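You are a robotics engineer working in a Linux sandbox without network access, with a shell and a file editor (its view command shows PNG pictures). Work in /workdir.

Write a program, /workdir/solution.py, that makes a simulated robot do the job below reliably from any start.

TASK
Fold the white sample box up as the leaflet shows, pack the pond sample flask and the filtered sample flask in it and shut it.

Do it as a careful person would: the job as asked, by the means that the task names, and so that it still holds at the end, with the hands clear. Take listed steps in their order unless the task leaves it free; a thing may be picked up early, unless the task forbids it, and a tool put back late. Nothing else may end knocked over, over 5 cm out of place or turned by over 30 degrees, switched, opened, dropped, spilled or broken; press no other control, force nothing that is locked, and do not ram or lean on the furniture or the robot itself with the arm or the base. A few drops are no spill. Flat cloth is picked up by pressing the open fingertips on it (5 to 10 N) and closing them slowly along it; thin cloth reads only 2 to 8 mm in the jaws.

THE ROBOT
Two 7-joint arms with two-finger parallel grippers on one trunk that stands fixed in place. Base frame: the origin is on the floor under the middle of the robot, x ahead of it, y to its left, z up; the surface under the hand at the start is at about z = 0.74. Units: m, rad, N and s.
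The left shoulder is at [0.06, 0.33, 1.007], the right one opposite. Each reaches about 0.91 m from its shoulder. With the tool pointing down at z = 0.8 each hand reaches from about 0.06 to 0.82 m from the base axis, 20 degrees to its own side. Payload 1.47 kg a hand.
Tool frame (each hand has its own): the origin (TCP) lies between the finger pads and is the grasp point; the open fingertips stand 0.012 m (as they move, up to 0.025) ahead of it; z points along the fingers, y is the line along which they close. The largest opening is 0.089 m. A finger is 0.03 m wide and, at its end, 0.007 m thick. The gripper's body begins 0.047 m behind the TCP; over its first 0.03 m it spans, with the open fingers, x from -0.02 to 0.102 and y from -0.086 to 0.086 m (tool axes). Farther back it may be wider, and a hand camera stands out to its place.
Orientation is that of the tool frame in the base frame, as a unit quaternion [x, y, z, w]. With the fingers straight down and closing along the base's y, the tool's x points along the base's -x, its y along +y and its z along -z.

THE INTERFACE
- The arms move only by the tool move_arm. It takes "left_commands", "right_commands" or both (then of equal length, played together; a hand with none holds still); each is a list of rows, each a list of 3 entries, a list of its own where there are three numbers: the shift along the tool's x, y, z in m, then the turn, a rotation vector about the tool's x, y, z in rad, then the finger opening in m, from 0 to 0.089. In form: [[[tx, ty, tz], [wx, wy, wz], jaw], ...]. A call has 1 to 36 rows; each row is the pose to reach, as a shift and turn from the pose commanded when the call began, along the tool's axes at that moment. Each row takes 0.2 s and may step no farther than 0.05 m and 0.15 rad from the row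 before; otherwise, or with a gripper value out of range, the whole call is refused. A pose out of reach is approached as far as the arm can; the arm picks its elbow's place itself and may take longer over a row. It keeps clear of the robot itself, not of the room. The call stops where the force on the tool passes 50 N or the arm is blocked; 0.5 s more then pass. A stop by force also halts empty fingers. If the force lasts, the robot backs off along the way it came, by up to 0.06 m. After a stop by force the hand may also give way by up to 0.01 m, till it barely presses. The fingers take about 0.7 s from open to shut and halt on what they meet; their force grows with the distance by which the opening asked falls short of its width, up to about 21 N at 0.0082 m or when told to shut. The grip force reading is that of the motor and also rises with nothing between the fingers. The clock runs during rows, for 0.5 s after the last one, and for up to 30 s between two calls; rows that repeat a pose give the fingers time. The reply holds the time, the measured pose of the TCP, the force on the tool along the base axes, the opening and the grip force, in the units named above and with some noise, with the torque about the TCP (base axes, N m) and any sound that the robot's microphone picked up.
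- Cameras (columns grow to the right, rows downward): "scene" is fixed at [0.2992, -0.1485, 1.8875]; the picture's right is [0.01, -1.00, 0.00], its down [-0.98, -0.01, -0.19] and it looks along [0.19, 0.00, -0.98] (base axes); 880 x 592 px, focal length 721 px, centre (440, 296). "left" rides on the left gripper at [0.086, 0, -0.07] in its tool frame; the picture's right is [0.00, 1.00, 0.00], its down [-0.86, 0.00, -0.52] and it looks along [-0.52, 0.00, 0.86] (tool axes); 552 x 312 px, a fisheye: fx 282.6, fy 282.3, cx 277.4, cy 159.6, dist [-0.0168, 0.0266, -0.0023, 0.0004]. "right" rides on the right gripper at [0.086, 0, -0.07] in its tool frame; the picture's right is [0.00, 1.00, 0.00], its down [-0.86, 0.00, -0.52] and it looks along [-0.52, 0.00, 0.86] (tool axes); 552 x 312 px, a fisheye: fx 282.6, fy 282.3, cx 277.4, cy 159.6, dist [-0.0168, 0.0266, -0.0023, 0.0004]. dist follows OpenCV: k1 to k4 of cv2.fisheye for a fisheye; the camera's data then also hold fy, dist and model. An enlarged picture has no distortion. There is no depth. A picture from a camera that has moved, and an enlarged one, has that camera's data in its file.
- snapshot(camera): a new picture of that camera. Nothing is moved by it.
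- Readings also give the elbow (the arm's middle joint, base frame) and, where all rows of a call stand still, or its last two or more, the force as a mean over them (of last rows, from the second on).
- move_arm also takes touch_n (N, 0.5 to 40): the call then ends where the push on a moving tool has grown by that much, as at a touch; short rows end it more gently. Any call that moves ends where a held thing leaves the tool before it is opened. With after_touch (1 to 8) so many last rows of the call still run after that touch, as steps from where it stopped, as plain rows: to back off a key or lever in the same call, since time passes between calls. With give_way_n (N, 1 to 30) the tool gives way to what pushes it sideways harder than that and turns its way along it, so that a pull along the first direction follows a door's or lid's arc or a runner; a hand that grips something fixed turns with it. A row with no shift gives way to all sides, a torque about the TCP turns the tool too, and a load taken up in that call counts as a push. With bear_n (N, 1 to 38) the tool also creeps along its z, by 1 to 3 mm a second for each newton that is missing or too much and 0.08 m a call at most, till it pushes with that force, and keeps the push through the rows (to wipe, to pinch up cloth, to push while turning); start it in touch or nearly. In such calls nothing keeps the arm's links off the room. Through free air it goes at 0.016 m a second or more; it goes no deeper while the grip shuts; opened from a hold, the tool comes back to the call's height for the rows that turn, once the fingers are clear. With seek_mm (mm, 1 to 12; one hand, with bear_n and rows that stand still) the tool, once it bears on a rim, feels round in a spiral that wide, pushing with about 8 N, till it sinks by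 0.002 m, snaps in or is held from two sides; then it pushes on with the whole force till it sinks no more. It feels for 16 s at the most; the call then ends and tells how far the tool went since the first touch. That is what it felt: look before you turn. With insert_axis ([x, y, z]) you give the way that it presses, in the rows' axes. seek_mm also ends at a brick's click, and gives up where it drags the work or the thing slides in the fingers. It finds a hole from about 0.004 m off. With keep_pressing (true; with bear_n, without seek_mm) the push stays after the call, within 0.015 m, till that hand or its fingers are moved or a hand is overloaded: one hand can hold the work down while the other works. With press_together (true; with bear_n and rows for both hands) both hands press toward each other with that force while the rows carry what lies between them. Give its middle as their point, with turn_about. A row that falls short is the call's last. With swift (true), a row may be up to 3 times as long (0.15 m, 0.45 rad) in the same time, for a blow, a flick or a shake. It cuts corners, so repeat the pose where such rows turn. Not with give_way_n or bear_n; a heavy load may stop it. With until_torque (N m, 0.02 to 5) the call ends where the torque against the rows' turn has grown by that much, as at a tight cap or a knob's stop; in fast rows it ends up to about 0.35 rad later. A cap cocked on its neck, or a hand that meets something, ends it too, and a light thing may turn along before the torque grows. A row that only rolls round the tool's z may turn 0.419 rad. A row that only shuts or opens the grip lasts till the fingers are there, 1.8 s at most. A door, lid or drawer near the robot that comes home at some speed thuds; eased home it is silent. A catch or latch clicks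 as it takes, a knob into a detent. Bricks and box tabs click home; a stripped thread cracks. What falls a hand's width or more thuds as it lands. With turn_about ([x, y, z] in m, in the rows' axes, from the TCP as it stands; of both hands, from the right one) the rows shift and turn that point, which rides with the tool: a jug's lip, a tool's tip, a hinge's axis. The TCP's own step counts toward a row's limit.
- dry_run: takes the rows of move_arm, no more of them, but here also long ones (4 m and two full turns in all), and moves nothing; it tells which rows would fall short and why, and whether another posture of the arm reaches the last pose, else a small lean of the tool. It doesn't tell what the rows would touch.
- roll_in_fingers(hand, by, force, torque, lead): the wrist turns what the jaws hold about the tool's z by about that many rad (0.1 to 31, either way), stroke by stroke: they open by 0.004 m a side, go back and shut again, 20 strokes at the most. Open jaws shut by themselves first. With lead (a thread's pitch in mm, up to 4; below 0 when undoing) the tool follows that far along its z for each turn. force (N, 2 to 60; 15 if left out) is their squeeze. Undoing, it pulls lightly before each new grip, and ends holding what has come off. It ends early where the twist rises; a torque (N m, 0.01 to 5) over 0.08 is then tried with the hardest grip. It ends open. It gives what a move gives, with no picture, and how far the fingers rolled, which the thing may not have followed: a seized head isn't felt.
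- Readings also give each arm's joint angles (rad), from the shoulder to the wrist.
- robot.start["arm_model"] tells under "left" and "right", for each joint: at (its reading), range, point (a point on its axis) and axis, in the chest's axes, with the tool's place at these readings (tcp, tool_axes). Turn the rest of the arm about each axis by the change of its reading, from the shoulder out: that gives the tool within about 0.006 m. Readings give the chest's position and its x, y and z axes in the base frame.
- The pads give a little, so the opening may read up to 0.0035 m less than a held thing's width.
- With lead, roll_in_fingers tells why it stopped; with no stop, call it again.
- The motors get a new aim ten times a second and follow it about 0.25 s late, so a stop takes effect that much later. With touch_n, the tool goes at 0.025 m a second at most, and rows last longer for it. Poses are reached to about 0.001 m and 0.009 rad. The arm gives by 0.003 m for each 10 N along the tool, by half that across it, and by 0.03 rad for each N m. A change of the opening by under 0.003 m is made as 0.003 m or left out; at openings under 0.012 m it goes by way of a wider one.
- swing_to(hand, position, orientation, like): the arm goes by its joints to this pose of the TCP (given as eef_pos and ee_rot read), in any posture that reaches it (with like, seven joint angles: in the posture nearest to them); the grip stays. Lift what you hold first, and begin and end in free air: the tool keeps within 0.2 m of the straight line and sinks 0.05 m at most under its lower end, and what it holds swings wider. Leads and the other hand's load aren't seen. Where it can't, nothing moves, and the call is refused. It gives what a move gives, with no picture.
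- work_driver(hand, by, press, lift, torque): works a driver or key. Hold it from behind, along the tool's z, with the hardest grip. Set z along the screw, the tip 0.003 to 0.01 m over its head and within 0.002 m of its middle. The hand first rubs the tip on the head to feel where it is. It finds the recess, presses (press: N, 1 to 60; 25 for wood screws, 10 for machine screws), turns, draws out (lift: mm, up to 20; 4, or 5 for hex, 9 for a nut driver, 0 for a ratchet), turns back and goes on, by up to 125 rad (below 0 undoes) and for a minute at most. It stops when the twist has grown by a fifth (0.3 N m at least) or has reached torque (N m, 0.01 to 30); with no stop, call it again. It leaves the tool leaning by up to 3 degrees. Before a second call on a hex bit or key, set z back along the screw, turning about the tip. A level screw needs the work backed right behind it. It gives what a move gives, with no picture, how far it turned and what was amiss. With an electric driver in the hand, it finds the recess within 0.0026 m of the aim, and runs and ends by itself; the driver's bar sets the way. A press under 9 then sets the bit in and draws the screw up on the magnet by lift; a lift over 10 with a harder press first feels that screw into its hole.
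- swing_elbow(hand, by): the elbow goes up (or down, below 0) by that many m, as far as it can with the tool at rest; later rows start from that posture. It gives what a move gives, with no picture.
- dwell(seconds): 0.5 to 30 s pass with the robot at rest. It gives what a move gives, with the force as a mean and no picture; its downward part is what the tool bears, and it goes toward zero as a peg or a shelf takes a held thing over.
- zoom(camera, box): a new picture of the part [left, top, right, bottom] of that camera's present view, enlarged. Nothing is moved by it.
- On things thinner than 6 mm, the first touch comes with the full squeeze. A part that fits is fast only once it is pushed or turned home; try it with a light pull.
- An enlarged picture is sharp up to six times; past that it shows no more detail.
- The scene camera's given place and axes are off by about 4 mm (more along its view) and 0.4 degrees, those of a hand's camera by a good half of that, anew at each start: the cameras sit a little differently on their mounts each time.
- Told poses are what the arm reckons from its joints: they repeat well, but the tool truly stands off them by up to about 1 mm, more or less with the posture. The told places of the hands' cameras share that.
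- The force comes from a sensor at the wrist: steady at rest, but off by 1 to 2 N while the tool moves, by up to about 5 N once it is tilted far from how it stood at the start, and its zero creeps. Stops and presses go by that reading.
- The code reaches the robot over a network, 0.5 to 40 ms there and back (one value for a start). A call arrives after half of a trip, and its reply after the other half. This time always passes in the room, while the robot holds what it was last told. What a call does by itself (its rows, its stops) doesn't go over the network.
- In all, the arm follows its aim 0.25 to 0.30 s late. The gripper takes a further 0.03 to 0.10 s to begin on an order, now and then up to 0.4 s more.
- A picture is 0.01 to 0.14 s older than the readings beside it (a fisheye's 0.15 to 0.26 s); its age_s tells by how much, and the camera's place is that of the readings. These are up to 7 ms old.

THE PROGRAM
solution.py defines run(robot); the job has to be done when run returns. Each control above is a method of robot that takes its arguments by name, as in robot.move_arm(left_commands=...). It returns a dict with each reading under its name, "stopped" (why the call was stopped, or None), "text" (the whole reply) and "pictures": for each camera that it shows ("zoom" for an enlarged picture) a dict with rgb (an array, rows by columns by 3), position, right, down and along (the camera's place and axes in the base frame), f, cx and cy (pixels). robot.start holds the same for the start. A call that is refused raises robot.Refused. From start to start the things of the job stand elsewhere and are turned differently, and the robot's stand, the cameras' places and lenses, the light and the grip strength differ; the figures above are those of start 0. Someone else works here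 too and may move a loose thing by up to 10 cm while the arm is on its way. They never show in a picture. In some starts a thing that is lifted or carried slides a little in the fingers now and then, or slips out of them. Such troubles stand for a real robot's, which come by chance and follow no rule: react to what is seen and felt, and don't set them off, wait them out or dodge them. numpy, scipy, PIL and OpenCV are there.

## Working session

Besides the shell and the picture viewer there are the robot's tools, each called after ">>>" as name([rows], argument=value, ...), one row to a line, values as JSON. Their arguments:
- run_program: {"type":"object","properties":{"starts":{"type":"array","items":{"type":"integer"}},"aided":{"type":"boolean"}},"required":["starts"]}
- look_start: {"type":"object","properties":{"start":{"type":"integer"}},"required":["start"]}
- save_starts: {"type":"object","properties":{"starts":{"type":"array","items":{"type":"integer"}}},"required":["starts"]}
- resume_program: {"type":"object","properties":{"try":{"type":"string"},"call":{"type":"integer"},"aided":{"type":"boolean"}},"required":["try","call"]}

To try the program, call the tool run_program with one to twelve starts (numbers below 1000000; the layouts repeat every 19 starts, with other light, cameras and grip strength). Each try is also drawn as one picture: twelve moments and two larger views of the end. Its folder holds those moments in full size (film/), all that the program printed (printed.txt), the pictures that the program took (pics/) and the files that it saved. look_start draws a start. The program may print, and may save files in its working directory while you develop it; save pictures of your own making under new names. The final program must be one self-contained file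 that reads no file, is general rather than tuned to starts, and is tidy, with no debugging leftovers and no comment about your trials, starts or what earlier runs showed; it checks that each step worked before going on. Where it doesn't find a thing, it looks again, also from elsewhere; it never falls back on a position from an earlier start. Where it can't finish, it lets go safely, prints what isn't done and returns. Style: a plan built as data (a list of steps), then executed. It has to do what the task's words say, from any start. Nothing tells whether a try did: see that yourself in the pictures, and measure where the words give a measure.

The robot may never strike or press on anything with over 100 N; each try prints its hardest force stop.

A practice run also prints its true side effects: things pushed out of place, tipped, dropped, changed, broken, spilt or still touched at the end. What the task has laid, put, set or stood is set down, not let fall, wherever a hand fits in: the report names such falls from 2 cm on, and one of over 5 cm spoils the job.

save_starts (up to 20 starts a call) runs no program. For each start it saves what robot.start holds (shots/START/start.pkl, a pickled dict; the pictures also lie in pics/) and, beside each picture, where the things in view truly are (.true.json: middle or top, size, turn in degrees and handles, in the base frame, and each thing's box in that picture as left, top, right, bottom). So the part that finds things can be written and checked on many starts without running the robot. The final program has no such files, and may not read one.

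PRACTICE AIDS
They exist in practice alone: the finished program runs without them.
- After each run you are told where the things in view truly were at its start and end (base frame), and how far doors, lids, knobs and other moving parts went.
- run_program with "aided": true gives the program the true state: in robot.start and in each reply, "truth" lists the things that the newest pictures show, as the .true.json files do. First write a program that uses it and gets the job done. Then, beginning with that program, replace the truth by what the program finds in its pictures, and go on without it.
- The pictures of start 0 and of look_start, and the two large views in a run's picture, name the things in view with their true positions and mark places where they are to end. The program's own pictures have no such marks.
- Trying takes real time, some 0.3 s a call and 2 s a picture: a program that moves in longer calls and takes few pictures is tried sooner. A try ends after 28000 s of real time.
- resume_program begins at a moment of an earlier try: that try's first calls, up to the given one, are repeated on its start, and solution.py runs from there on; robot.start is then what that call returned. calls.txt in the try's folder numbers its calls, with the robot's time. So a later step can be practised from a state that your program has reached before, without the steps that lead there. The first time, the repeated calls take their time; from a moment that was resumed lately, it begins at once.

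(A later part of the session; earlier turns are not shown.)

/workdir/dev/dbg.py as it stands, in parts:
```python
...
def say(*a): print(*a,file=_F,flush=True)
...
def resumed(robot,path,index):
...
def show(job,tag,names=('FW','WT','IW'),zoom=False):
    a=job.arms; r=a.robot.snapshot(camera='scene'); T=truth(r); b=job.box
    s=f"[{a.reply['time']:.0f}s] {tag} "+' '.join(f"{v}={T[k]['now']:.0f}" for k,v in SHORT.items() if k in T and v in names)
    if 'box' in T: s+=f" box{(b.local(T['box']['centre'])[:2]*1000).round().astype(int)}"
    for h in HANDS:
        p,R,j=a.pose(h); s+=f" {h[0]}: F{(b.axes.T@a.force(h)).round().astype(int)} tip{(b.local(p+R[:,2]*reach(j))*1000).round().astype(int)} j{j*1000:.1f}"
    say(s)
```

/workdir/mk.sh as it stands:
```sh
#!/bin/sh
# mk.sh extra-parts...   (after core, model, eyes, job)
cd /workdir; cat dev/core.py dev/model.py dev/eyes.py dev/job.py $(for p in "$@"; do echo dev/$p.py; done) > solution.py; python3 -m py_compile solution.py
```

```bash
cd /workdir && cat dev/eyes.py dev/dbg.py dev/t7.py dev/t8.py dev/off.py off.sh
```

```text
def chart(grain=0.0005, spacing=0.005):
    """A map of the flat blank's panels, and points along their rims: panel, place, outward normal and crease (0: cut)."""
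    atlas, rims = np.full((1400, 1400), -1, np.int8), []
    for number, (_, _, _, corners) in enumerate(PANELS.values()):
        corners = np.array(corners)
        cv2.fillPoly(atlas, [np.round(corners / grain).astype(np.int32) + 700], number)
        for a, b in zip(corners, np.roll(corners, -1, axis=0)):
            normal = unit([b[1] - a[1], a[0] - b[0]]) * np.sign(cv2.contourArea(corners.astype(np.float32), True))
            count = int(np.linalg.norm(b - a) / spacing)
            rims += [[number, *(a + (b - a) * (k + 0.5) / count), *normal] for k in range(count)]
    rims = np.array(rims)

    def panel_at(spots):
        cells = np.clip(spots / grain + 700.5, 0, 1399).astype(int)
        return atlas[cells[..., 1], cells[..., 0]]

    panels, places, normals = rims[:, 0].astype(int), rims[:, 1:3], rims[:, 3:]
    beyond = panel_at(places + normals * 2 * grain)
    return panel_at, panels, places, normals, np.where(beyond < 0, 0, np.maximum(panels, beyond))


panel_at, RIM_PANEL, RIM, RIM_NORMAL, RIM_CREASE = chart()
SHARP = 0.08  # the drop in paleness across two pixels that counts as a clear edge


class View:
    """One picture of a hand's camera. `pale` is 0 on the table's wood, lit or shaded, and more on card."""

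    def __init__(self, picture, hand, pose, mount):
        self.lens, self.hand = picture, hand
        self.remount(mount)
        self.rgb = cv2.GaussianBlur(picture["rgb"].astype(np.float32), (0, 0), 0.7)
        self.free = np.ones(self.rgb.shape[:2], np.float32)
        position, rot, jaw = pose
        for side in (1, -1):
            finger = [[x, side * (jaw / 2 + y), z] for x in (-0.017, 0.017) for y, z in
                      ((-0.002, reach(jaw) + 0.002), (0.009, reach(jaw) + 0.002), (0.022, -0.03), (0.022, -0.05), (-0.002, -0.05))]
            cv2.fillConvexPoly(self.free, cv2.convexHull(self.project(finger @ rot.T + position).astype(np.int32)), 0)
        red, _, blue = cv2.split(self.rgb)
        lit = red > 0.3 * np.percentile(red, 90)
        tint = np.percentile(blue[lit] / red[lit], 15)
        self.wood = np.median(self.rgb[lit & (abs(blue - tint * red) < 0.04 * red)], axis=0)
        self.pale = (blue - red * self.wood[2] / self.wood[0]) / self.wood[0]

    def remount(self, error):
        """Correct the camera's told place by a shift and a turn in its own axes."""
        axes = np.array([self.lens[k] for k in ("right", "down", "along")], float).T
        self.position = self.lens["position"] + axes @ error[:3]
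        self.axes = axes @ cv2.Rodrigues(np.radians(error[3:]))[0]

    def project(self, points):
        lens, local = self.lens, (points - self.position) @ self.axes
        radius = np.hypot(local[..., 0], local[..., 1]) + 1e-12
        angle = np.arctan2(radius, local[..., 2])
        scale = angle * np.polyval([*lens["dist"][::-1], 1], angle ** 2) / radius
        return local[..., :2] * scale[..., None] * [lens["f"], lens["fy"]] + [lens["cx"], lens["cy"]]

    def read(self, image, pixels):
        """The image's values at these pixels; 0 outside it and on the fingers."""
        image, free = (cv2.remap(i, pixels.astype(np.float32), None, cv2.INTER_LINEAR) for i in (image, self.free))
        return image * (free > 0.99)

    def rims(self, box, depth):
        """The rims of the box that should stand out from what lies behind them: their panels, their places on the
        blank, their pixels and normals, and the drop in paleness at each of the pixels within `depth` along the normal."""
        rots, shifts = box.frames()
        eye = np.einsum("pji,pj->pi", rots, self.position - shifts)
        face = np.where(eye[:, 2] > CARD / 2, CARD, 0.0)

        def struck(rays):
            rays = rays @ rots
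            lengths = (face - eye[:, 2])[:, None] / (rays[..., 2] + 1e-12)
            hit = panel_at(eye[:, None, :2] + lengths[..., None] * rays[..., :2]) == np.arange(len(rots))[:, None]
            lengths = np.where(hit & (lengths > 0), lengths, np.inf)
            return lengths.argmin(0), lengths.min(0)

        spots = np.c_[RIM, face[RIM_PANEL]]
        rays = np.einsum("nij,nj->ni", rots[RIM_PANEL], spots) + shifts[RIM_PANEL] - self.position
        ranges = np.linalg.norm(rays, axis=1)
        rays /= ranges[:, None]
        aside = np.cross(rays, np.einsum("nij,nj->ni", rots[RIM_PANEL, :, :2], RIM_NORMAL @ [[0, 1], [-1, 0]]))
        aside *= (np.sign(eye[RIM_PANEL, 2] - CARD / 2) / np.linalg.norm(aside, axis=1) / self.lens["f"])[:, None]
        pixels = self.project(self.position + rays)
        normals = self.project(self.position + rays + aside) - pixels
        normals /= np.linalg.norm(normals, axis=1)[:, None]
        profiles = pixels[:, None] + normals[:, None] * np.arange(-depth - 1, depth + 2)[:, None]
        (panel, inner), (_, outer) = struck(rays - 1.5 * aside), struck(rays + 4 * aside)
        keep = (panel == RIM_PANEL) & np.isfinite(inner) & (outer > ranges + 0.012) & self.read(self.free, profiles).all(1)
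        keep &= np.array([90, *box.folds.values()])[RIM_CREASE] > 30
        pale = self.read(self.pale, profiles)[keep]
        drop = pale[:, :-2] - pale[:, 2:]
        drop = np.where(np.isinf(outer[keep])[:, None], drop, abs(drop))
        return RIM_PANEL[keep], spots[keep], pixels[keep], normals[keep], drop

    def edges(self, box, depth):
        """For the box's rims the nearest clear edges: panels, places on the blank, pixels, normals and weights."""
        panels, spots, pixels, normals, drop = self.rims(box, depth)
        peak = 1 + (drop * (1 - 0.5 * np.linspace(-1, 1, 2 * depth + 1) ** 2))[:, 1:-1].argmax(1)
        before, at, after = (drop[np.arange(len(peak)), peak + k] for k in (-1, 0, 1))
        good = (at > 0.6 * SHARP) & (at > before) & (at > after)
        offset = peak - depth + (after - before) / np.where(good, 4 * at - 2 * before - 2 * after, 1)
        return [a[good] for a in (panels, spots, pixels + normals * offset[:, None], normals, np.minimum(at / SHARP / 2, 1))]


def shown(views, box, panels=PANELS):
    """For each point on the rims of these panels, how clearly the pictures show it: 0 to 1."""
    wanted = np.array([name in panels for name in PANELS])
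    rims = [view.rims(box, 2) for view in views]
    return np.concatenate([np.clip(drop[wanted[panel]].max(1) / SHARP, 0, 1) for panel, *_, drop in rims])


def agreement(views, box):
    return (shown(views, box) - 0.6).sum()


def likeliest(views, boxes):
    return max(boxes, key=lambda box: agreement(views, box))


def adjust(views, model, spread, depths):
    """The changes, each about as free as `spread` says, with which model(changes) lies best on the pictures' edges."""
    scales = np.diag(spread)[np.flatnonzero(spread)]
    changes = np.zeros(len(scales))
    for depth in depths:
        box = model(changes @ scales)
        found = [view.edges(box, depth) for view in views]

        def misfit(changes):
            rots, shifts = model(changes @ scales).frames()
            return np.concatenate([((view.project(np.einsum("nij,nj->ni", rots[panels], spots) + shifts[panels]) - pixels) * normals).sum(1)
                                   for view, (panels, spots, pixels, normals, _) in zip(views, found)])

        errors, step = misfit(changes), 0 * changes
        slopes = np.array([(misfit(changes + nudge) - errors) / 0.01 for nudge in 0.01 * np.eye(len(changes))])
        for tolerance in np.geomspace(depth / 2, depth / 5, 6):
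            weights = 0.5 * np.concatenate([edges[-1] for edges in found]) / (1 + ((errors + step @ slopes) / tolerance) ** 2)
            step = -np.linalg.solve(slopes * weights @ slopes.T + np.eye(len(changes)), slopes * weights @ errors + changes)
        changes = changes + step
    return changes @ scales


def settle(views, box, depths=(12, 6, 3, 3)):
    """The box moved and bent a little so that it lies on the pictures' edges."""
    give = [0.3 if box.height(name) < 0.01 or name in LATCHED and box.latched() else 3 for name in box.folds]
    return box.changed(adjust(views, box.changed, [0.02, 0.02, 5, *give], depths))


def refold(views, box, chain):
    """The box with this chain of creases at the angles that suit the pictures best."""
    steps = np.linspace(0, 90, (10, 8, 5)[len(chain) - 1])
    spread = [0, 0, 0] + [10 * (name in chain) for name in box.folds]
    trials = [box.folded(dict(zip(chain, angles))) for angles in itertools.product(steps, repeat=len(chain))]
    best = likeliest(views, [trial.changed(adjust(views, trial.changed, spread, (12, 4))) for trial in trials])
    best = best.folded(LATCHED) if best.latched() else best
    return best if agreement(views, best) > agreement(views, box) + 5 else box


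def grid(low, high, step, z):
    """Points of a level plane, x along the rows and y along the columns."""
    x, y = np.meshgrid(np.arange(low[0], high[0], step), np.arange(low[1], high[1], step), indexing="ij")
    return np.stack([x, y, np.full_like(x, z)], -1)


def seek(views, box, step=0.005):
    """The likeliest few places of the box anywhere on the table, by its outline from above."""
    points = grid((0.1, -0.8), (0.95, 0.55), step, box.origin[2])
    card = sum(view.read(np.clip(view.pale / 0.1 - 1.5, -1, 1), view.project(points)) for view in views)
    around, found = grid((-0.36, -0.36), (0.36 + step / 2,) * 2, step, 0), []
    for yaw in range(0, 360, 5):
        inside = np.zeros(around.shape[:2], np.uint8)
        for outline in Box((0.36, 0.36, 0), yaw, box.folds).outlines().values():
            cv2.fillPoly(inside, [np.round(outline[:, 1::-1] / step).astype(np.int32)], 1)
        ring = cv2.dilate(inside, np.ones((13, 13))) - inside
        score = cv2.filter2D(np.clip(card, -1, 1), -1, inside / inside.sum() - ring / ring.sum(), borderType=cv2.BORDER_CONSTANT)
        found.append((score.max(), yaw, points[np.unravel_index(score.argmax(), score.shape)]))
    return [Box(origin, yaw, box.folds) for _, yaw, origin in sorted(found)[-8:]]


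def recognise(views, guesses):
    """The box as the pictures show it, starting from these guesses; None if they do not show it."""
    box = likeliest(views, [settle(views, guess) for guess in guesses])
    if shown(views, box).mean() < 0.7:
        box = likeliest(views, [box] + [settle(views, place, (24, 12, 6, 3)) for guess in guesses for place in seek(views, guess)])
    for chain in CHAINS:
        moving = [name for name in PANELS if name in chain or PANELS[name][0] in chain]
        if (1 - shown(views, box, moving)).sum() > 12:
            box = refold(views, box, chain)
    box = settle(views, box, (4, 3))
    clear = shown(views, box)
    return box if clear.sum() > 120 and clear.mean() > 0.7 else None


def spot_flask(view, name, low, high, step=0.002):
    """A flask's best match within this part of the table: score, middle and the direction of its cap."""
    red, green, blue = cv2.split(view.rgb / view.wood)
    own, other = (red, green) if FLASKS[name] == "red" else (blue, 1.8 * red)
    colour = np.clip((own - other) / (own + other + 0.3), 0, 0.35) / 0.35
    points = grid(low, high, step, TABLE)
    caps, tops = (view.read(colour, view.project(points + UP * z)) for z in (0.011, 0.018))
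    best = (0.0, None, None)
    for yaw in range(0, 360, 6):
        x, y, _ = np.moveaxis(grid((-0.06, -0.06), (0.06 + step / 2,) * 2, step, 0) @ turn(UP, yaw), -1, 0)

        def contrast(image, part, surround):
            return cv2.filter2D(image, -1, part / part.sum() - surround / surround.sum(), borderType=cv2.BORDER_CONSTANT)

        cap = contrast(caps, (abs(x - 0.035) < 0.006) & (abs(y) < 0.008), abs(np.hypot(x - 0.035, y) - 0.017) < 0.003)
        band = contrast(tops, (abs(x + 0.008) < 0.022) & (abs(y - 0.012) < 0.003), (abs(x + 0.008) < 0.028) & (abs(abs(y - 0.012) - 0.009) < 0.003))
        score = np.maximum(cap, 0) * np.maximum(band, 0)
        if score.max() > best[0]:
            best = (score.max(), points[np.unravel_index(score.argmax(), score.shape)], yaw)
    return best


def bare(view, points, step, half=(0.052, 0.036)):
    """Which points of this grid on the table have nothing but the table's wood around them."""
    red, green, blue = (view.read(channel, view.project(points)) for channel in cv2.split(view.rgb / view.wood))
    wood = (abs(green / (red + 1e-6) - 1) < 0.06) & (abs(blue / (red + 1e-6) - 1) < 0.25) & (red > 0.55)
    size = tuple(2 * round(h / step) + 1 for h in half[::-1])
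    return cv2.blur(wood.astype(np.float32), size, borderType=cv2.BORDER_CONSTANT) > 0.985


class Eyes:
    """The hands' cameras, and how each of them sits off its told place."""

    def __init__(self, arms):
        self.arms = arms
        self.mounts = {hand: np.zeros(6) for hand in HANDS}

    def take(self, *hands):
        self.arms.wait(0.5)
        return [View(self.arms.robot.snapshot(camera=h)["pictures"][h], h, self.arms.pose(h), self.mounts[h]) for h in hands or HANDS]

    def calibrate(self, views, blank):
        """Find the mounts that make these pictures agree about the flat blank; returns the blank."""
        def model(changes):
            self.mounts = dict(zip(HANDS, changes[3:].reshape(2, 6)))
            for view in views:
                view.remount(self.mounts[view.hand])
            return blank.changed(changes[:3])

        return model(adjust(views, model, [0.02, 0.02, 5] + 2 * (3 * [0.0025] + 3 * [0.25]), (16, 10, 6, 3, 3)))


# ---------------------------------------------------------------- development only
import pickle
np.set_printoptions(precision=4,suppress=True,linewidth=200)
LOG=[]; _F=open('trace.txt','w'); NOW=['']
def say(*a): print(*a,file=_F,flush=True)
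SHORT={'right side':'RS','left side':'LS','right front ear':'RFE','left front ear':'LFE','right back ear':'RBE','left back ear':'LBE','front wall':'FW','wall top':'WT','inner wall':'IW','back wall':'BW','lid':'LID','lid flap':'FL','right lid wing':'RW','left lid wing':'LW'}
NAMES={k.replace('right','near').replace('left','far').replace('lid flap','flap').replace('lid wing','wing'):k for k in SHORT}
def truth(r): return {t['name'].replace('white sample box','box').replace('box ',''):t for t in r.get('truth',[])}
def _boxpts(lo,hi,d=.007):
    g=[np.linspace(a,b,max(2,int((b-a)/d)+2)) for a,b in zip(lo,hi)]
    P=np.stack(np.meshgrid(*g,indexing='ij'),-1); m=np.ones(P.shape[:3],bool); m[1:-1,1:-1,1:-1]=False
    return P[m]
def _cyl(r,z0,z1):
    a,z=np.meshgrid(np.linspace(0,6.28,36),np.arange(z0,z1,.008)); return np.c_[r*np.cos(a).ravel(),r*np.sin(a).ravel(),z.ravel()]
_BODY=np.vstack([_boxpts([-.035,-.052,-.15],[.035,.052,-.047]),_cyl(.04,-.18,-.15),_cyl(.048,-.29,-.18),_boxpts([.076,-.014,-.098],[.108,.014,-.065]),_boxpts([-.062,-.02,-.118],[-.035,.02,-.082]),np.linspace([.035,0,-.12],[.086,0,-.085],10)])
def hand_points(pose):
    p,R,j=pose; t=reach(j); P=[_BODY]
    ky,kz=np.interp(j,[0,.04,.089],[.053,.07,.086]),np.interp(j,[0,.04,.089],[-.04,-.048,-.068])
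    for s in (1,-1):
        F=[_boxpts([-.015,j/2,t-.04],[.015,j/2+.007,t]),_boxpts([-.012,j/2,t-.045],[.012,j/2+.014,t-.01])]
        F+=[np.linspace([x,j/2+.016,t-.043],[x,ky,kz+.003],10) for x in (-.012,0,.012)]+[np.linspace([x,.05,-.08],[x,ky,kz],8) for x in (-.012,0,.012)]
        P.append(np.vstack(F)*[1,s,1])
    return np.vstack(P)@R.T+p
_move=Arms.move
def _dbg_move(self,ways,**kw):
    n=max(len(w) for w in ways.values()); best=(9,0)
    for i in sorted(set(np.linspace(0,n-1,min(n,8)).astype(int))):
        ps={h:(ways[h][min(i,len(ways[h])-1)] if h in ways else self.pose(h)) for h in HANDS}
        if np.linalg.norm(ps['left'][0]-ps['right'][0])<.35:
            best=min(best,(cKDTree(hand_points(ps['left'])).query(hand_points(ps['right']),distance_upper_bound=.05)[0].min(),i))
    if best[0]<.012 and 'touch_n' not in kw: say(f'   !! hands {best[0]*1000:.0f} mm apart at {best[1]}/{n}')
    why=_move(self,ways,**kw)
    if self.reply.get('heard'): say('   heard',self.reply['heard'])
    if why and 'as was asked' not in why: say(f"   [{self.reply['time']:.0f}s] stop:",list(ways),why[:200],[(self.reply[h+'_joint angles'],self.reply[h+'_eef_pos'],self.reply[h+'_wrist_force']) for h in HANDS])
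    return why
Arms.move=_dbg_move
_init=Arms.__init__
TRUTH={}
def _dbg_init(self,robot):
    if 'arm_model' not in robot.start: robot.start['arm_model']=pickle.load(open('/workdir/shots/0/start.pkl','rb'))['arm_model']
    _init(self,robot)
Arms.__init__=_dbg_init
def _take(self,*hands):
    self.arms.wait(.5); out=[]; TRUTH.clear()
    for h in hands or HANDS:
        r=self.arms.robot.snapshot(camera=h); TRUTH.update(truth(r)); pic=r['pictures'][h]
        LOG.append(dict(pic,rgb=cv2.imencode('.png',pic['rgb'])[1],hand=h,tag=NOW[0],truth=r.get('truth'),pose=self.arms.pose(h),mount=self.mounts[h]))
        out.append(View(pic,h,self.arms.pose(h),self.mounts[h]))
    return out
Eyes.take=_take
_look=Job.look
def _dbg_look(job,folds=None):
    old=job.box; _look(job,folds); b=job.box; T=TRUTH
    LOG[-1]['seen']=LOG[-2]['seen']=(b.origin,b.yaw,b.folds); LOG[-1]['old']=LOG[-2]['old']=(old.origin,old.yaw,old.folds,folds)
    s=f"[{job.arms.reply['time']:.0f}s] #{len(LOG)-2} {NOW[0][:26]} @{b.origin[0]:.3f},{b.origin[1]:.3f},{b.yaw%360:.0f} "+' '.join(f"{SHORT[k]}={b.folds[n]:.0f}" for n,k in NAMES.items() if abs(b.folds[n]-old.folds[n])>3)
    if 'box' in T:
        e=(b.origin-T['box']['centre'])[:2]*1000; ey=wrap(b.yaw-T['box']['yaw'])
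        if max(abs(e))>1.9 or abs(ey)>1: s+=f' ERR {e.round(1)} {ey:.1f}'
    bad=[f"{SHORT[k]} {b.folds[n]:.0f} is {T[k]['now']:.0f}" for n,k in NAMES.items() if k in T and abs(T[k]['now']-b.folds[n])>6]
    say(s+(' WRONG '+', '.join(bad) if bad else ''))
Job.look=_dbg_look
_sight=Job.sight
def _dbg_sight(job,view,name,spot,within):
    ok=_sight(job,view,name,spot,within); t=TRUTH.get(name)
    if not ok: say(f'   #{len(LOG)-1} no',name,t and t['centre'])
    elif t:
        c,y=job.flasks[name]; e=np.linalg.norm((c-t['centre'])[:2])
        if e>.005 or abs(wrap(y-t['yaw']))>8 or t['tilt']: say(f'   #{len(LOG)-1} FLASK ERR',name,c,y,t['centre'],t['yaw'],t['tilt'])
    return ok
Job.sight=_dbg_sight
_carry_out=carry_out
def carry_out(job,step):
    NOW[0]=step.text; _carry_out(job,step)
    if step is PLAN[0]: say('edge',round(job.edge,3),{n[:4]:(c[:2].round(3),y) for n,(c,y) in job.flasks.items()},[(m[:3]*1000).round(1) for m in job.eyes.mounts.values()])
_print=print
def print(*a,**k):
    if 'file' not in k: _print(*a,file=_F,flush=True)
    _print(*a,**k)
_run=run
def run(robot):
    try: _run(robot)
    finally: pickle.dump(LOG,open('log.pkl','wb'))
def resumed(robot,path,index):
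    import re as _re
    L=pickle.load(open(f'/workdir/runs/{path}/log.pkl','rb')); j=Job(robot); t=open(f'/workdir/runs/{path}/trace.txt').read()
    j.edge=float(_re.search(r'edge ([.\d]+)',t).group(1)); j.box=Box(*[p for p in L[:index+2] if 'seen' in p][-1]['seen'])
    j.eyes.mounts={p['hand']:p['mount'] for p in L[:index+2]}
    for p in L[:index+2]:
        for t in p['truth'] or []:
            if t['name'] in FLASKS: j.flasks[t['name']]=np.r_[t['centre'][:2],TABLE],t['yaw']
    return j
def show(job,tag,names=('FW','WT','IW'),zoom=False):
    a=job.arms; r=a.robot.snapshot(camera='scene'); T=truth(r); b=job.box
    s=f"[{a.reply['time']:.0f}s] {tag} "+' '.join(f"{v}={T[k]['now']:.0f}" for k,v in SHORT.items() if k in T and v in names)
    if 'box' in T: s+=f" box{(b.local(T['box']['centre'])[:2]*1000).round().astype(int)}"
    for h in HANDS:
        p,R,j=a.pose(h); s+=f" {h[0]}: F{(b.axes.T@a.force(h)).round().astype(int)} tip{(b.local(p+R[:,2]*reach(j))*1000).round().astype(int)} j{j*1000:.1f}"
    say(s)
PLAN=PLAN[:3]
_follow=Arms.follow
def run(robot):
    j=resumed(robot,'051_start13',32)
    def follow(self,ways,**kw):
        _follow(self,ways,**kw); show(j,f"{''.join(h[0] for h in ways)}{max(map(len,ways.values()))}")
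    Arms.follow=follow
    try: j.roll_front()
    except Trouble as e: print(e)
    robot.snapshot(camera='left'); robot.snapshot(camera='right')
# offline helpers
import pickle,sys,time
np.set_printoptions(precision=4,suppress=True,linewidth=220)
def tool_pose(p):
    A=np.array([p['right'],p['down'],p['along']]).T
    T=np.array([[0,1,0],[-.8560,0,-.5170],[-.5170,0,.8560]]).T
    R=A@T.T; return p['position']-R@[.086,0,-.07],R,OPEN
def load(path):
    L=pickle.load(open(path,'rb'))
    return L
def mkview(p,mounts=None): return View(p,p['hand'],p.get('pose') or tool_pose(p),mounts[p['hand']] if mounts else np.zeros(6))
def overlay(v,box,mode='rgb',sc=2):
    im=v.rgb if mode=='rgb' else np.repeat(np.clip(v.pale*400+60,0,255)[...,None],3,2)
    im=cv2.resize((im*(.7+.3*v.free[...,None])).astype(np.uint8),None,fx=sc,fy=sc,interpolation=cv2.INTER_LINEAR)
    if box is None: return im
    pn,sp,px,nr,dr=v.rims(box,2)
    for p,n,d in zip(px,nr,dr.max(1)):
        q=(p+.5)*sc-.5
        cv2.circle(im,tuple(np.round(q*16).astype(int).tolist()),int(16*.6*sc),(0,255,0) if d>SHARP else (255,255,0) if d>.55*SHARP else (255,0,255),-1,cv2.LINE_AA,4)
    return im
def sheet(ims,cols):
    while len(ims)%cols: ims.append(0*ims[0])
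    cv2.imwrite('/tmp/m.png',np.vstack([np.hstack(ims[i:i+cols]) for i in range(0,len(ims),cols)])[...,::-1])
def diff(b,t): return f"d=({(b.origin-t.origin)[0]*1000:+.1f},{(b.origin-t.origin)[1]*1000:+.1f},{wrap(b.yaw-t.yaw):+.2f}) "+' '.join(f"{''.join(w[0] for w in n.split())}{len(n)}:{t.folds[n]:.0f}>{b.folds[n]:.0f}" for n in b.folds if abs(b.folds[n]-t.folds[n])>3)
#!/bin/sh
cd /workdir; f=$1; shift; cat dev/core.py dev/model.py dev/eyes.py dev/off.py $f > /tmp/off_$$.py; OMP_NUM_THREADS=1 python3 /tmp/off_$$.py "$@"
```

>>> resume_program(try="051_start13", call=220, aided=true)

```text
start 13: the program ran to its end; ended at 485 s after 40 calls; force stops 0; side effects: none; picture: runs/052_start13/film.png
truly, at the start (base frame, m): white sample box middle [0.59, -0.145, 0.741], turned -167.0 degrees; pond sample flask middle [0.466, 0.214, 0.749], turned 58.0 degrees; white sample box inside top [0.591, -0.147, 0.743], turned -167.0 degrees; filtered sample flask middle [0.707, 0.106, 0.749], turned -17.0 degrees; white sample box right side middle [0.477, -0.171, 0.741], turned to -0.0 degrees (shut 90.0, open 0.0); white sample box right back ear middle [0.498, -0.266, 0.741], turned to 0.0 degrees (shut 90.0, open 0.0); white sample box right front ear middle [0.456, -0.075, 0.741], turned to -0.0 degrees (shut 90.0, open 0.0); white sample box back wall middle [0.612, -0.244, 0.741], turned to -0.0 degrees (shut 90.0, open 0.0); white sample box right lid wing middle [0.533, -0.364, 0.741], turned to 0.0 degrees (shut 90.0, open 0.0); white sample box front wall middle [0.568, -0.046, 0.741], turned to -0.0 degrees (shut 90.0, open 0.0); white sample box inner wall middle [0.554, 0.017, 0.741], turned to -0.0 degrees (shut 90.0, open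 0.0); white sample box wall top middle [0.561, -0.014, 0.741], turned to -0.0 degrees (shut 90.0, open 0.0); white sample box lid middle [0.633, -0.338, 0.741], turned to -0.0 degrees (shut 90.0, open 0.0); white sample box left side middle [0.704, -0.12, 0.741], turned to -0.0 degrees (shut 90.0, open 0.0); white sample box left back ear middle [0.725, -0.215, 0.741], turned to 0.0 degrees (shut 90.0, open 0.0); white sample box left front ear middle [0.682, -0.025, 0.741], turned to -0.0 degrees (shut 90.0, open 0.0)
truly, at the end (base frame, m): white sample box middle [0.521, -0.174, 0.742], turned 180.0 degrees; pond sample flask middle [0.466, 0.214, 0.749], turned 58.0 degrees; white sample box inside top [0.521, -0.175, 0.743], turned 180.0 degrees; filtered sample flask middle [0.707, 0.106, 0.749], turned -17.0 degrees; white sample box wall top middle [0.521, -0.105, 0.801], turned to 84.1 degrees (shut 90.0, open 0.0); white sample box left front ear middle [0.579, -0.106, 0.772], turned to 89.6 degrees (shut 90.0, open 0.0); white sample box inner wall middle [0.521, -0.109, 0.772], turned to 95.1 degrees (shut 90.0, open 0.0); white sample box front wall middle [0.521, -0.102, 0.771], turned to 89.6 degrees (shut 90.0, open 0.0); white sample box left side middle [0.608, -0.174, 0.771], turned to 89.0 degrees (shut 90.0, open 0.0); white sample box right back ear middle [0.463, -0.243, 0.772], turned to 87.0 degrees (shut 90.0, open 0.0); white sample box left back ear middle [0.578, -0.244, 0.772], turned to 86.7 degrees (shut 90.0, open 0.0); white sample box right side middle [0.434, -0.173, 0.771], turned to 89.0 degrees (shut 90.0, open 0.0); white sample box right lid wing middle [0.415, -0.374, 0.742], turned to 0.1 degrees (shut 90.0, open 0.0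); white sample box back wall middle [0.52, -0.275, 0.742], turned to -0.0 degrees (shut 90.0, open 0.0); white sample box lid middle [0.519, -0.371, 0.741], turned to 0.0 degrees (shut 90.0, open 0.0); white sample box lid flap middle [0.519, -0.462, 0.742], turned to 0.1 degrees (shut 90.0, open 0.0)
truly, parts that move: white sample box right side turns from 90 (shut) to 0 (open) degrees: -0 at the start, -0.2 to 140 on the way, 89 at the end; white sample box right back ear turns from 90 (shut) to 0 (open) degrees: 0 at the start, -10.7 to 147.3 on the way, 87 at the end; white sample box right front ear turns from 90 (shut) to 0 (open) degrees: -0 at the start, -10.8 to 147.5 on the way, 89.6 at the end; white sample box back wall turns from 90 (shut) to 0 (open) degrees: -0 at the start, -1.3 to 0.3 on the way, -0 at the end; white sample box right lid wing turns from 90 (shut) to 0 (open) degrees: 0 at the start, -0.1 to 0.2 on the way, 0.1 at the end; white sample box front wall turns from 90 (shut) to 0 (open) degrees: -0 at the start, -0.1 to 90.5 on the way, 89.6 at the end; white sample box inner wall turns from 90 (shut) to 0 (open) degrees: -0 at the start, -0 to 125 on the way, 95.1 at the end; white sample box wall top turns from 90 (shut) to 0 (open) degrees: -0 at the start, -0.6 to 85.5 on the way, 84.1 at the end
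```

```bash
cd /workdir && cat runs/052_start13/trace.txt; sed -n 215,300p runs/051_start13/calls.txt | cut -c1-160; grep -n "" runs/051_start13/trace.txt | tail -30
```

```text
[426s] rl19 FW=0 WT=-1 IW=20 box[ 0 -1] l: F[0 0 0] tip[ -45 -212  150] j0.0 r: F[0 0 0] tip[  0  45 146] j0.0
[428s] rl1 FW=0 WT=-1 IW=20 box[ 0 -1] l: F[-1  0  0] tip[ -45 -211    7] j0.0 r: F[0 0 0] tip[ 0 45 13] j0.0
[432s] r10 FW=0 WT=-0 IW=20 box[-2 -1] l: F[-1  0  0] tip[ -45 -211    8] j0.0 r: F[ 9  1 26] tip[-2 44  3] j0.0
[438s] l23 FW=78 WT=12 IW=57 box[-4  0] l: F[ 0 -1  2] tip[-45 -46  94] j0.0 r: F[ 8  2 30] tip[-4 45  3] j0.0
[443s] l1 FW=85 WT=9 IW=51 box[-4  0] l: F[-1  0  3] tip[-45 -76  86] j55.5 r: F[ 8  2 30] tip[-4 45  3] j0.0
[449s] l29 FW=90 WT=12 IW=113 box[-4  0] l: F[ 3  7 21] tip[-45 -58  48] j30.4 r: F[ 7  2 29] tip[-4 45  3] j0.0
[453s] l12 FW=90 WT=16 IW=120 box[-4  0] l: F[ 3  4 20] tip[-46 -61  45] j24.3 r: F[ 6  2 28] tip[-5 44  3] j0.0
[456s] l12 FW=90 WT=22 IW=125 box[-4  0] l: F[ 2  3 17] tip[-46 -63  42] j20.5 r: F[ 6  1 28] tip[-5 44  3] j0.0
[459s] l12 FW=90 WT=40 IW=124 box[-5  0] l: F[ 2  1 13] tip[-46 -66  38] j14.8 r: F[ 6  1 28] tip[-5 44  3] j0.0
[462s] l12 FW=90 WT=57 IW=122 box[-5  0] l: F[ 1 -1 10] tip[-46 -68  35] j9.1 r: F[ 6  1 28] tip[-5 44  3] j0.0
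[463s] r1 FW=90 WT=58 IW=121 box[-5  0] l: F[ 2 -2  9] tip[-46 -68  35] j9.1 r: F[0 0 0] tip[ 0 45 18] j0.0
[464s] r1 FW=90 WT=59 IW=121 box[-5  0] l: F[ 1 -2  9] tip[-46 -68  35] j9.1 r: F[0 0 0] tip[ 0 75 69] j0.0
[470s] r20 FW=90 WT=60 IW=120 box[-5  1] l: F[ 1 -1  9] tip[-46 -68  35] j9.1 r: F[1 0 1] tip[ 68 -64  75] j0.0
[475s] r10 FW=90 WT=61 IW=118 box[-7  0] l: F[-3 -1  0] tip[-48 -69  35] j9.1 r: F[11  6 29] tip[ 66 -66  65] j0.0
   heard click, click
[478s] l12 FW=90 WT=85 IW=95 box[-7  0] l: F[ 1 -5 10] tip[-49 -69  32] j9.5 r: F[11  7 32] tip[ 65 -65  62] j0.0
[479s] r1 FW=90 WT=86 IW=95 box[-7  0] l: F[ 0 -3 10] tip[-49 -68  32] j9.5 r: F[1 0 0] tip[ 68 -64  79] j0.0
[482s] r1 FW=90 WT=86 IW=95 box[-7  0] l: F[ 0 -3 10] tip[-49 -68  32] j9.5 r: F[1 0 0] tip[ 68 135 128] j0.0
215 415.6 s move_arm
216 419.6 s move_arm
217 420.4 s move_arm
218 421.4 s dwell
219 421.4 s snapshot
220 421.4 s snapshot
221 426.1 s move_arm
222 427.8 s move_arm
223 429.4 s move_arm
224 432.0 s move_arm
225 438.4 s move_arm
226 441.0 s dwell
227 443.0 s move_arm
228 449.4 s move_arm
229 452.4 s move_arm
230 456.1 s move_arm
231 459.7 s move_arm
232 462.7 s move_arm
233 463.9 s move_arm
234 464.9 s move_arm
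235 470.2 s move_arm
236 471.9 s move_arm
237 474.5 s move_arm
238 477.5 s move_arm
239 479.2 s move_arm
240 483.0 s move_arm
241 484.6 s move_arm
242 487.7 s move_arm
243 489.3 s move_arm
244 492.3 s move_arm
245 493.9 s move_arm
246 496.9 s move_arm
247 498.5 s move_arm
248 501.4 s move_arm
249 503.4 s move_arm
250 506.4 s move_arm
251 509.8 s move_arm
252 510.6 s move_arm
253 511.6 s dwell
254 511.6 s snapshot
255 511.7 s snapshot
256 516.1 s move_arm
257 517.7 s move_arm
258 521.1 s move_arm
259 523.5 s move_arm
260 525.9 s move_arm
261 527.5 s move_arm
262 528.3 s move_arm
263 529.3 s dwell
264 529.3 s snapshot
265 529.4 s snapshot
266 533.9 s move_arm
267 535.9 s move_arm
268 537.5 s move_arm
269 540.0 s move_arm
270 546.5 s move_arm
271 549.0 s dwell
272 551.0 s move_arm
273 557.4 s move_arm
274 560.4 s move_arm
275 561.7 s move_arm
276 562.7 s move_arm
277 568.7 s move_arm
278 570.4 s move_arm
279 573.0 s move_arm
280 576.0 s move_arm
281 577.9 s move_arm
282 582.0 s move_arm
283 583.6 s move_arm
284 587.0 s move_arm
285 588.8 s move_arm
286 592.0 s move_arm
287 593.8 s move_arm
288 597.0 s move_arm
289 598.8 s move_arm
290 601.0 s move_arm
291 604.3 s move_arm
292 607.1 s move_arm
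293 610.7 s move_arm
294 611.8 s move_arm
295 612.8 s dwell
296 612.8 s snapshot
297 612.9 s snapshot
298 617.5 s move_arm
299 619.4 s move_arm
300 621.0 s move_arm
1:[16s] #0 find the box and the flask @0.593,-0.146,193  ERR [ 2.9 -1.3] -0.5
2:[74s] #12 find the box and the flask @0.590,-0.146,193 
3:[88s] #16 find the box and the flask @0.590,-0.146,193 
4:edge 0.386 {'pond': (array([0.466, 0.214]), 60), 'filt': (array([0.708, 0.106]), 342)} [array([0.9, 1.6, 2. ]), array([ 0.3, -0.7,  1.6])]
5:[117s] #18 lay the blank square at th @0.501,-0.161,180 
6:[148s] #20 lift the far side @0.503,-0.164,179 LS=24
7:   !! hands 11 mm apart at 17/18
8:[183s] #22 fold up the far side @0.504,-0.166,179 LS=83
9:[221s] #24 lift the near side @0.508,-0.168,179 RS=24
10:   !! hands 11 mm apart at 17/18
11:[255s] #26 fold up the near side @0.510,-0.171,180 RS=83
12:[320s] #28 turn in the front ears @0.511,-0.171,180 LS=79 RFE=89 LFE=88
13:[385s] #30 turn in the back ears @0.512,-0.172,180 RBE=88 LBE=88
14:[421s] #32 lift the inner wall @0.514,-0.173,180 IW=20
15:Trying to fold the front wall up and latch it: the inner wall's tabs did not click into their slots.
16:[512s] #34 fold the front wall up and @0.518,-0.181,181 LS=84 FW=52 WT=40 IW=74
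17:[529s] #36 fold the front wall up and @0.505,-0.162,180 
18:Trying to fold the front wall up and latch it: the inner wall's tabs did not click into their slots.
19:[613s] #38 fold the front wall up and @0.510,-0.161,182 
20:Trying to fold the front wall up and latch it: the inner wall's tabs did not click into their slots.
21:[698s] #40 fold the front wall up and @0.516,-0.160,184 
22:Trying to fold the front wall up and latch it: the inner wall's tabs did not click into their slots.
23:[784s] #42 fold the front wall up and @0.521,-0.160,186 
24:Stopped: it did not come about in 4 tries. Not done: fold the front wall up and latch it; make room for the lid; lift the flap; fold up the flap; lift the near wing; fold up the near wing; lift the far wing; fold up the far wing; lift the lid; fold up the back wall; pack the pond sample flask; pack the filtered sample flask; tuck in the wings and the flap and shut the lid.
```

```bash
cd /workdir && cat > dev/t9.py <<'EOF'
def run(robot):
    j=resumed(robot,'051_start13',32)
    show(j,'start',names=('FW','WT','IW','RS','LS','RFE','LFE'))
    say(robot.start['text'])
    robot.snapshot(camera='left'); robot.snapshot(camera='right')
EOF
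./mk.sh dbg t9; ls runs/051_start13/ runs/052_start13/pics | head -40
```

```text
runs/051_start13/:
calls.txt
film
film.png
log.pkl
pics
printed.txt
solution.py
trace.txt

runs/052_start13/pics:
261_right.json
261_right.png
263_scene.json
263_scene.png
265_scene.json
265_scene.png
268_scene.json
268_scene.png
270_scene.json
270_scene.png
273_scene.json
273_scene.png
275_scene.json
275_scene.png
277_scene.json
277_scene.png
279_scene.json
279_scene.png
281_scene.json
281_scene.png
283_scene.json
283_scene.png
285_scene.json
285_scene.png
287_scene.json
287_scene.png
289_scene.json
289_scene.png
292_scene.json
```

>>> resume_program(try="051_start13", call=238, aided=true)

```text
start 13: the program ran to its end; ended at 478 s after 3 calls; force stops 0; side effects: sample box front is still touched; sample box roll is still touched; sample box inner is still touched; picture: runs/053_start13/film.png
truly, at the start (base frame, m): white sample box middle [0.59, -0.145, 0.741], turned -167.0 degrees; pond sample flask middle [0.466, 0.214, 0.749], turned 58.0 degrees; white sample box inside top [0.591, -0.147, 0.743], turned -167.0 degrees; filtered sample flask middle [0.707, 0.106, 0.749], turned -17.0 degrees; white sample box right side middle [0.477, -0.171, 0.741], turned to -0.0 degrees (shut 90.0, open 0.0); white sample box right back ear middle [0.498, -0.266, 0.741], turned to 0.0 degrees (shut 90.0, open 0.0); white sample box right front ear middle [0.456, -0.075, 0.741], turned to -0.0 degrees (shut 90.0, open 0.0); white sample box back wall middle [0.612, -0.244, 0.741], turned to -0.0 degrees (shut 90.0, open 0.0); white sample box right lid wing middle [0.533, -0.364, 0.741], turned to 0.0 degrees (shut 90.0, open 0.0); white sample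 box front wall middle [0.568, -0.046, 0.741], turned to -0.0 degrees (shut 90.0, open 0.0); white sample box inner wall middle [0.554, 0.017, 0.741], turned to -0.0 degrees (shut 90.0, open 0.0); white sample box wall top middle [0.561, -0.014, 0.741], turned to -0.0 degrees (shut 90.0, open 0.0); white sample box lid middle [0.633, -0.338, 0.741], turned to -0.0 degrees (shut 90.0, open 0.0); white sample box left side middle [0.704, -0.12, 0.741], turned to -0.0 degrees (shut 90.0, open 0.0); white sample box left back ear middle [0.725, -0.215, 0.741], turned to 0.0 degrees (shut 90.0, open 0.0); white sample box left front ear middle [0.682, -0.025, 0.741], turned to -0.0 degrees (shut 90.0, open 0.0)
truly, at the end (base frame, m): white sample box middle [0.52, -0.172, 0.742], turned 179.0 degrees; pond sample flask middle [0.466, 0.214, 0.749], turned 58.0 degrees; white sample box inside top [0.52, -0.174, 0.744], turned 179.0 degrees; filtered sample flask middle [0.707, 0.106, 0.749], turned -17.0 degrees; white sample box left front ear middle [0.579, -0.104, 0.772], turned to 89.8 degrees (shut 90.0, open 0.0); white sample box wall top middle [0.521, -0.103, 0.802], turned to 65.2 degrees (shut 90.0, open 0.0); white sample box inner wall middle [0.521, -0.106, 0.774], turned to 114.7 degrees (shut 90.0, open 0.0); white sample box front wall middle [0.521, -0.1, 0.771], turned to 90.3 degrees (shut 90.0, open 0.0); white sample box right front ear middle [0.463, -0.103, 0.772], turned to 89.8 degrees (shut 90.0, open 0.0); white sample box right side middle [0.433, -0.171, 0.772], turned to 88.1 degrees (shut 90.0, open 0.0); white sample box left side middle [0.608, -0.173, 0.772], turned to 88.1 degrees (shut 90.0, open 0.0); white sample box left back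 ear middle [0.578, -0.242, 0.774], turned to 86.7 degrees (shut 90.0, open 0.0); white sample box right back ear middle [0.461, -0.241, 0.774], turned to 87.0 degrees (shut 90.0, open 0.0); white sample box back wall middle [0.519, -0.273, 0.743], turned to -1.3 degrees (shut 90.0, open 0.0); white sample box lid middle [0.518, -0.369, 0.743], turned to -0.2 degrees (shut 90.0, open 0.0); white sample box right lid wing middle [0.414, -0.372, 0.743], turned to 0.1 degrees (shut 90.0, open 0.0)
truly, parts that move: white sample box right side turns from 90 (shut) to 0 (open) degrees: -0 at the start, -0 to 88.1 on the way, 88.1 at the end; white sample box right back ear turns from 90 (shut) to 0 (open) degrees: 0 at the start, 0 to 87 on the way, 87 at the end; white sample box right front ear turns from 90 (shut) to 0 (open) degrees: -0 at the start, -0 to 90 on the way, 89.8 at the end; white sample box back wall turns from 90 (shut) to 0 (open) degrees: -0 at the start, -1.3 to 0.3 on the way, -1.3 at the end; white sample box right lid wing turns from 90 (shut) to 0 (open) degrees: 0 at the start, 0 to 0.1 on the way, 0.1 at the end; white sample box front wall turns from 90 (shut) to 0 (open) degrees: -0 at the start, -0 to 90.5 on the way, 90.3 at the end; white sample box inner wall turns from 90 (shut) to 0 (open) degrees: -0 at the start, -0 to 125.6 on the way, 114.7 at the end; white sample box wall top turns from 90 (shut) to 0 (open) degrees: -0 at the start, -0.6 to 65.2 on the way, 65.2 at the end
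```

```bash
cd /workdir && cat runs/053_start13/trace.txt; ls runs/053_start13/pics runs/053_start13/film; diff <(sed -n '/def roll_front/,/# The lid/p' runs/051_start13/solution.py) <(sed -n '/def roll_front/,/# The lid/p' dev/job.py); grep -n "def roll" -A75 old/*_045.py | cut -d- -f3- | head -120
```

```text
[478s] start RS=88 LS=88 RFE=90 LFE=90 FW=90 WT=65 IW=115 box[-6 -1] l: F[ 2 -7 13] tip[-48 -69  34] j9.1 r: F[11  7 31] tip[ 65 -66  64] j0.0
time: 477.5
left_eef_pos: [0.5622, -0.1033, 0.7989]
left_ee_rot: [1.0, -0.002, 0.004, 0.0]
left_wrist_force: [-1.1, 6.1, 12.7]
left_mean force: [-1.83, 6.85, 13.11]
left_moment: [0.12, 0.32, -0.23]
left_finger_gap: 0.0091
left_grasp_force: 20.0
left_joint angles: [0.508, 0.876, 0.311, 1.272, -0.283, 1.028, 0.853]
left_elbow: [0.2768, 0.1913, 1.156]
right_eef_pos: [0.4414, -0.1073, 0.8274]
right_ee_rot: [0.7, -0.697, 0.109, -0.111]
right_wrist_force: [-9.8, -5.9, 31.5]
right_mean force: [-10.64, -6.56, 31.19]
right_still pressing with: 33
right_moment: [-0.09, 0.0, -0.05]
right_finger_gap: 0.0
right_grasp_force: 21.9
right_joint angles: [-0.068, 0.045, 0.599, 2.539, -0.56, 0.34, 2.604]
right_elbow: [0.1191, -0.3041, 1.298]
left joints allow a turn about the tool's z of: [4.189, -2.618]
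chest position: [-0.0011, 0.0002, 1.007]
chest axes: [[1.0, 0.0, 0.001], [0.0, 1.0, -0.0002], [-0.001, 0.0002, 1.0]]
runs/053_start13/film:
00_421s.png
01_421s.png
02_449s.png
03_449s.png
04_449s.png
05_474s.png
06_474s.png
07_478s.png
08_478s.png
09_478s.png
10_478s.png
11_478s.png

runs/053_start13/pics:
284_scene.json
284_scene.png
285_left.json
285_left.png
286_right.json
286_right.png
old/job_045.py:293:    def roll_front(self):
        arms, box, hand, holder = self.arms, self.box, self.front, self.back

        def inner_finger(y, z, jaw, lean, depth=0.0, up=0.0):
            """The pose with this point of the finger nearer the lid here: `up` from its tip, `depth` behind its pad."""
            rot = box.attitude((-1, 0), (0, -lean))
            across = rot[:, 1] * np.sign(rot[:, 1] @ box.along(0, 1))
            return box.at(-0.045, y, z) - rot[:, 2] * (reach(jaw) - up) - across * (jaw / 2 + depth), rot, jaw

        def raising(a):
            b = np.interp(a, [0, 15], [25, 42])
            out, up = (0.0615, 0.015) if a <= 45 else (0.052, 0.01)
            return inner_finger(-0.0715 - 0.062 * cos(a) - out * cos(a + b), 0.0015 + 0.062 * sin(a) + out * sin(a + b),
                                0.0, np.interp(a, [20, 45], [35, 12]), np.interp(a, [50, 80], [0.0135, 0.007]), up)

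old/job_045.py:308:        def rolling(b):
            y, z = -0.071 + 0.037 * sin(b) - 0.002 * cos(b), np.interp(b, [100, 160], [0.067, 0.063]) + 0.037 * cos(b) + 0.002 * sin(b)
            jaw = max(0.013, min(0.055, y + 0.076 + max(0, 100 - b) * 0.001))
            return inner_finger(y, z, jaw, np.interp(b, [110, 170], [10, 0]), np.interp(b, [60, 100], [0.007, 0]))

        first = raising(0)
        arms.follow({hand: [(first[0] + box.along(0, -0.02, z),) + first[1:] for z in (0.04, 0.0)]}, step=0.02)
        arms.follow({hand: [raising(a) for a in span(-4, 88, 4)]}, step=0.01)
        arms.wait(2)
        show(self, 'a88')
        arms.follow({hand: [rolling(55)]}, step=0.005)
        arms.follow({hand: [rolling(b) for b in span(55, 170, 4)]}, step=0.01)
        show(self, 'b170')
        for _ in range(8):
            arms.follow({hand: [inner_finger(-0.068, 0.029, 0.0, 0)] * 12})
            show(self, 'pinch')
            if arms.pose(hand)[2] < 0.011:
                break
        self.let_up(holder)
        rot = box.attitude((0, 1), (17, 0))
        arms.follow({holder: [arms.shifted(holder, box.along(0, 0.03, 0.05))]})
        arms.follow({holder: arms.way_to(holder, fingertip(box.at(0.068, 0.06, 0.09), rot), self.clear(0.1))
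                     + [fingertip(box.at(0.068, -0.064, z), rot) for z in (0.09, 0.073)]})
        self.land(holder)
        clicks = arms.clicks
        self.bear(holder, 33)
        pinch = arms.shifted(hand, -UP * 0.01)[:2]
        for _ in range(5):
            arms.follow({hand: [pinch + (0.006,)] * 12})
            show(self, 'light')
            if arms.clicks > clicks:
                break
            arms.follow({hand: [pinch + (0.0,)] * 5})
        else:
            raise Trouble("the inner wall's tabs did not click into their slots")
        arms.anchor(hand)
        self.let_up(holder)
        arms.follow({holder: [arms.shifted(holder, box.along(0, 0.2, 0.05))]})
        arms.anchor(hand)
        arms.follow({hand: [arms.shifted(hand, 0, 0.0)] * 3 + [arms.shifted(hand, self.stand().origin - box.origin + UP * 0.001, 0.0)]}, step=0.015)
        self.box = Box(self.stand().origin, box.yaw, {**box.folds, 'front wall': 90, 'wall top': 86, 'inner wall': 94})
        arms.follow({hand: [arms.shifted(hand, UP * z, 0.025) for z in (0, 0, 0, 0.06)]}, step=0.02)
        show(self, 'front')

    def fold_flap(self, degrees=110):
        box, holder, hand = self.box, self.front, self.back
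        self.hover({holder: fingertip(box.at(0.04, 0.19, 0.003), box.attitude((0, -1), (18, 0))),
                    hand: fingertip(box.at(0, 0.322, 0), box.attitude((-1, 0)), box.along(0, -1))})
        self.land(holder)
        self.land(hand)
        self.bear(holder, 30)
        self.lift_edge(hand, (0, 0.2636), (0, 1), 0.0514, 13)
        self.glance('mid')
        self.crease(hand, (-1, 0), (-15, 0), (-0.035, 0.2636), (0, 1), 0.0514, degrees, 10)
        self.let_up(holder)
        show(self, 'flap')

    def fold_wing(self, sign, degrees=155):
        box, holder, hand = self.box, self.front, self.back
        self.hover({holder: fingertip(box.at(-0.04 * sign, 0.187, 0.003), box.attitude((-1, 0), (0, -24))),
                    hand: fingertip(box.at(0.1405 * sign, 0.2155, 0), box.attitude((0, 1)), box.along(-sign, 0))})
        self.land(holder)
        self.land(hand)
        self.bear(holder, 30)
        self.lift_edge(hand, (0.082 * sign, 0.2155), (sign, 0), 0.0515, 13)
        self.glance('mid')
        self.crease(hand, (0, 1), (15 * sign, 12), (0.082 * sign, 0.2155), (sign, 0), 0.0515, degrees, 10)
        self.let_up(holder)
        show(self, 'wing')

    def lid_point(self, wall, lid, length, x=0.0):
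        """A point on the lid's outer face, `length` from its hinge, with back wall and lid folded so far."""
        slope = wall + lid
        return self.box.at(x, 0.0715 + 0.0592 * cos(wall) + length * cos(slope) + 0.0015 * sin(slope),
                           0.0015 + 0.0592 * sin(wall) + length * sin(slope) - 0.0015 * cos(slope))
```

```bash
cd /workdir && python3 -c "
import cv2,numpy as np
a=[cv2.resize(cv2.imread('runs/053_start13/pics/'+n),None,fx=1.6,fy=1.6) for n in ('285_left.png','286_right.png')]
cv2.imwrite('/tmp/m.png',np.vstack(a))"
```

```text
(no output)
```

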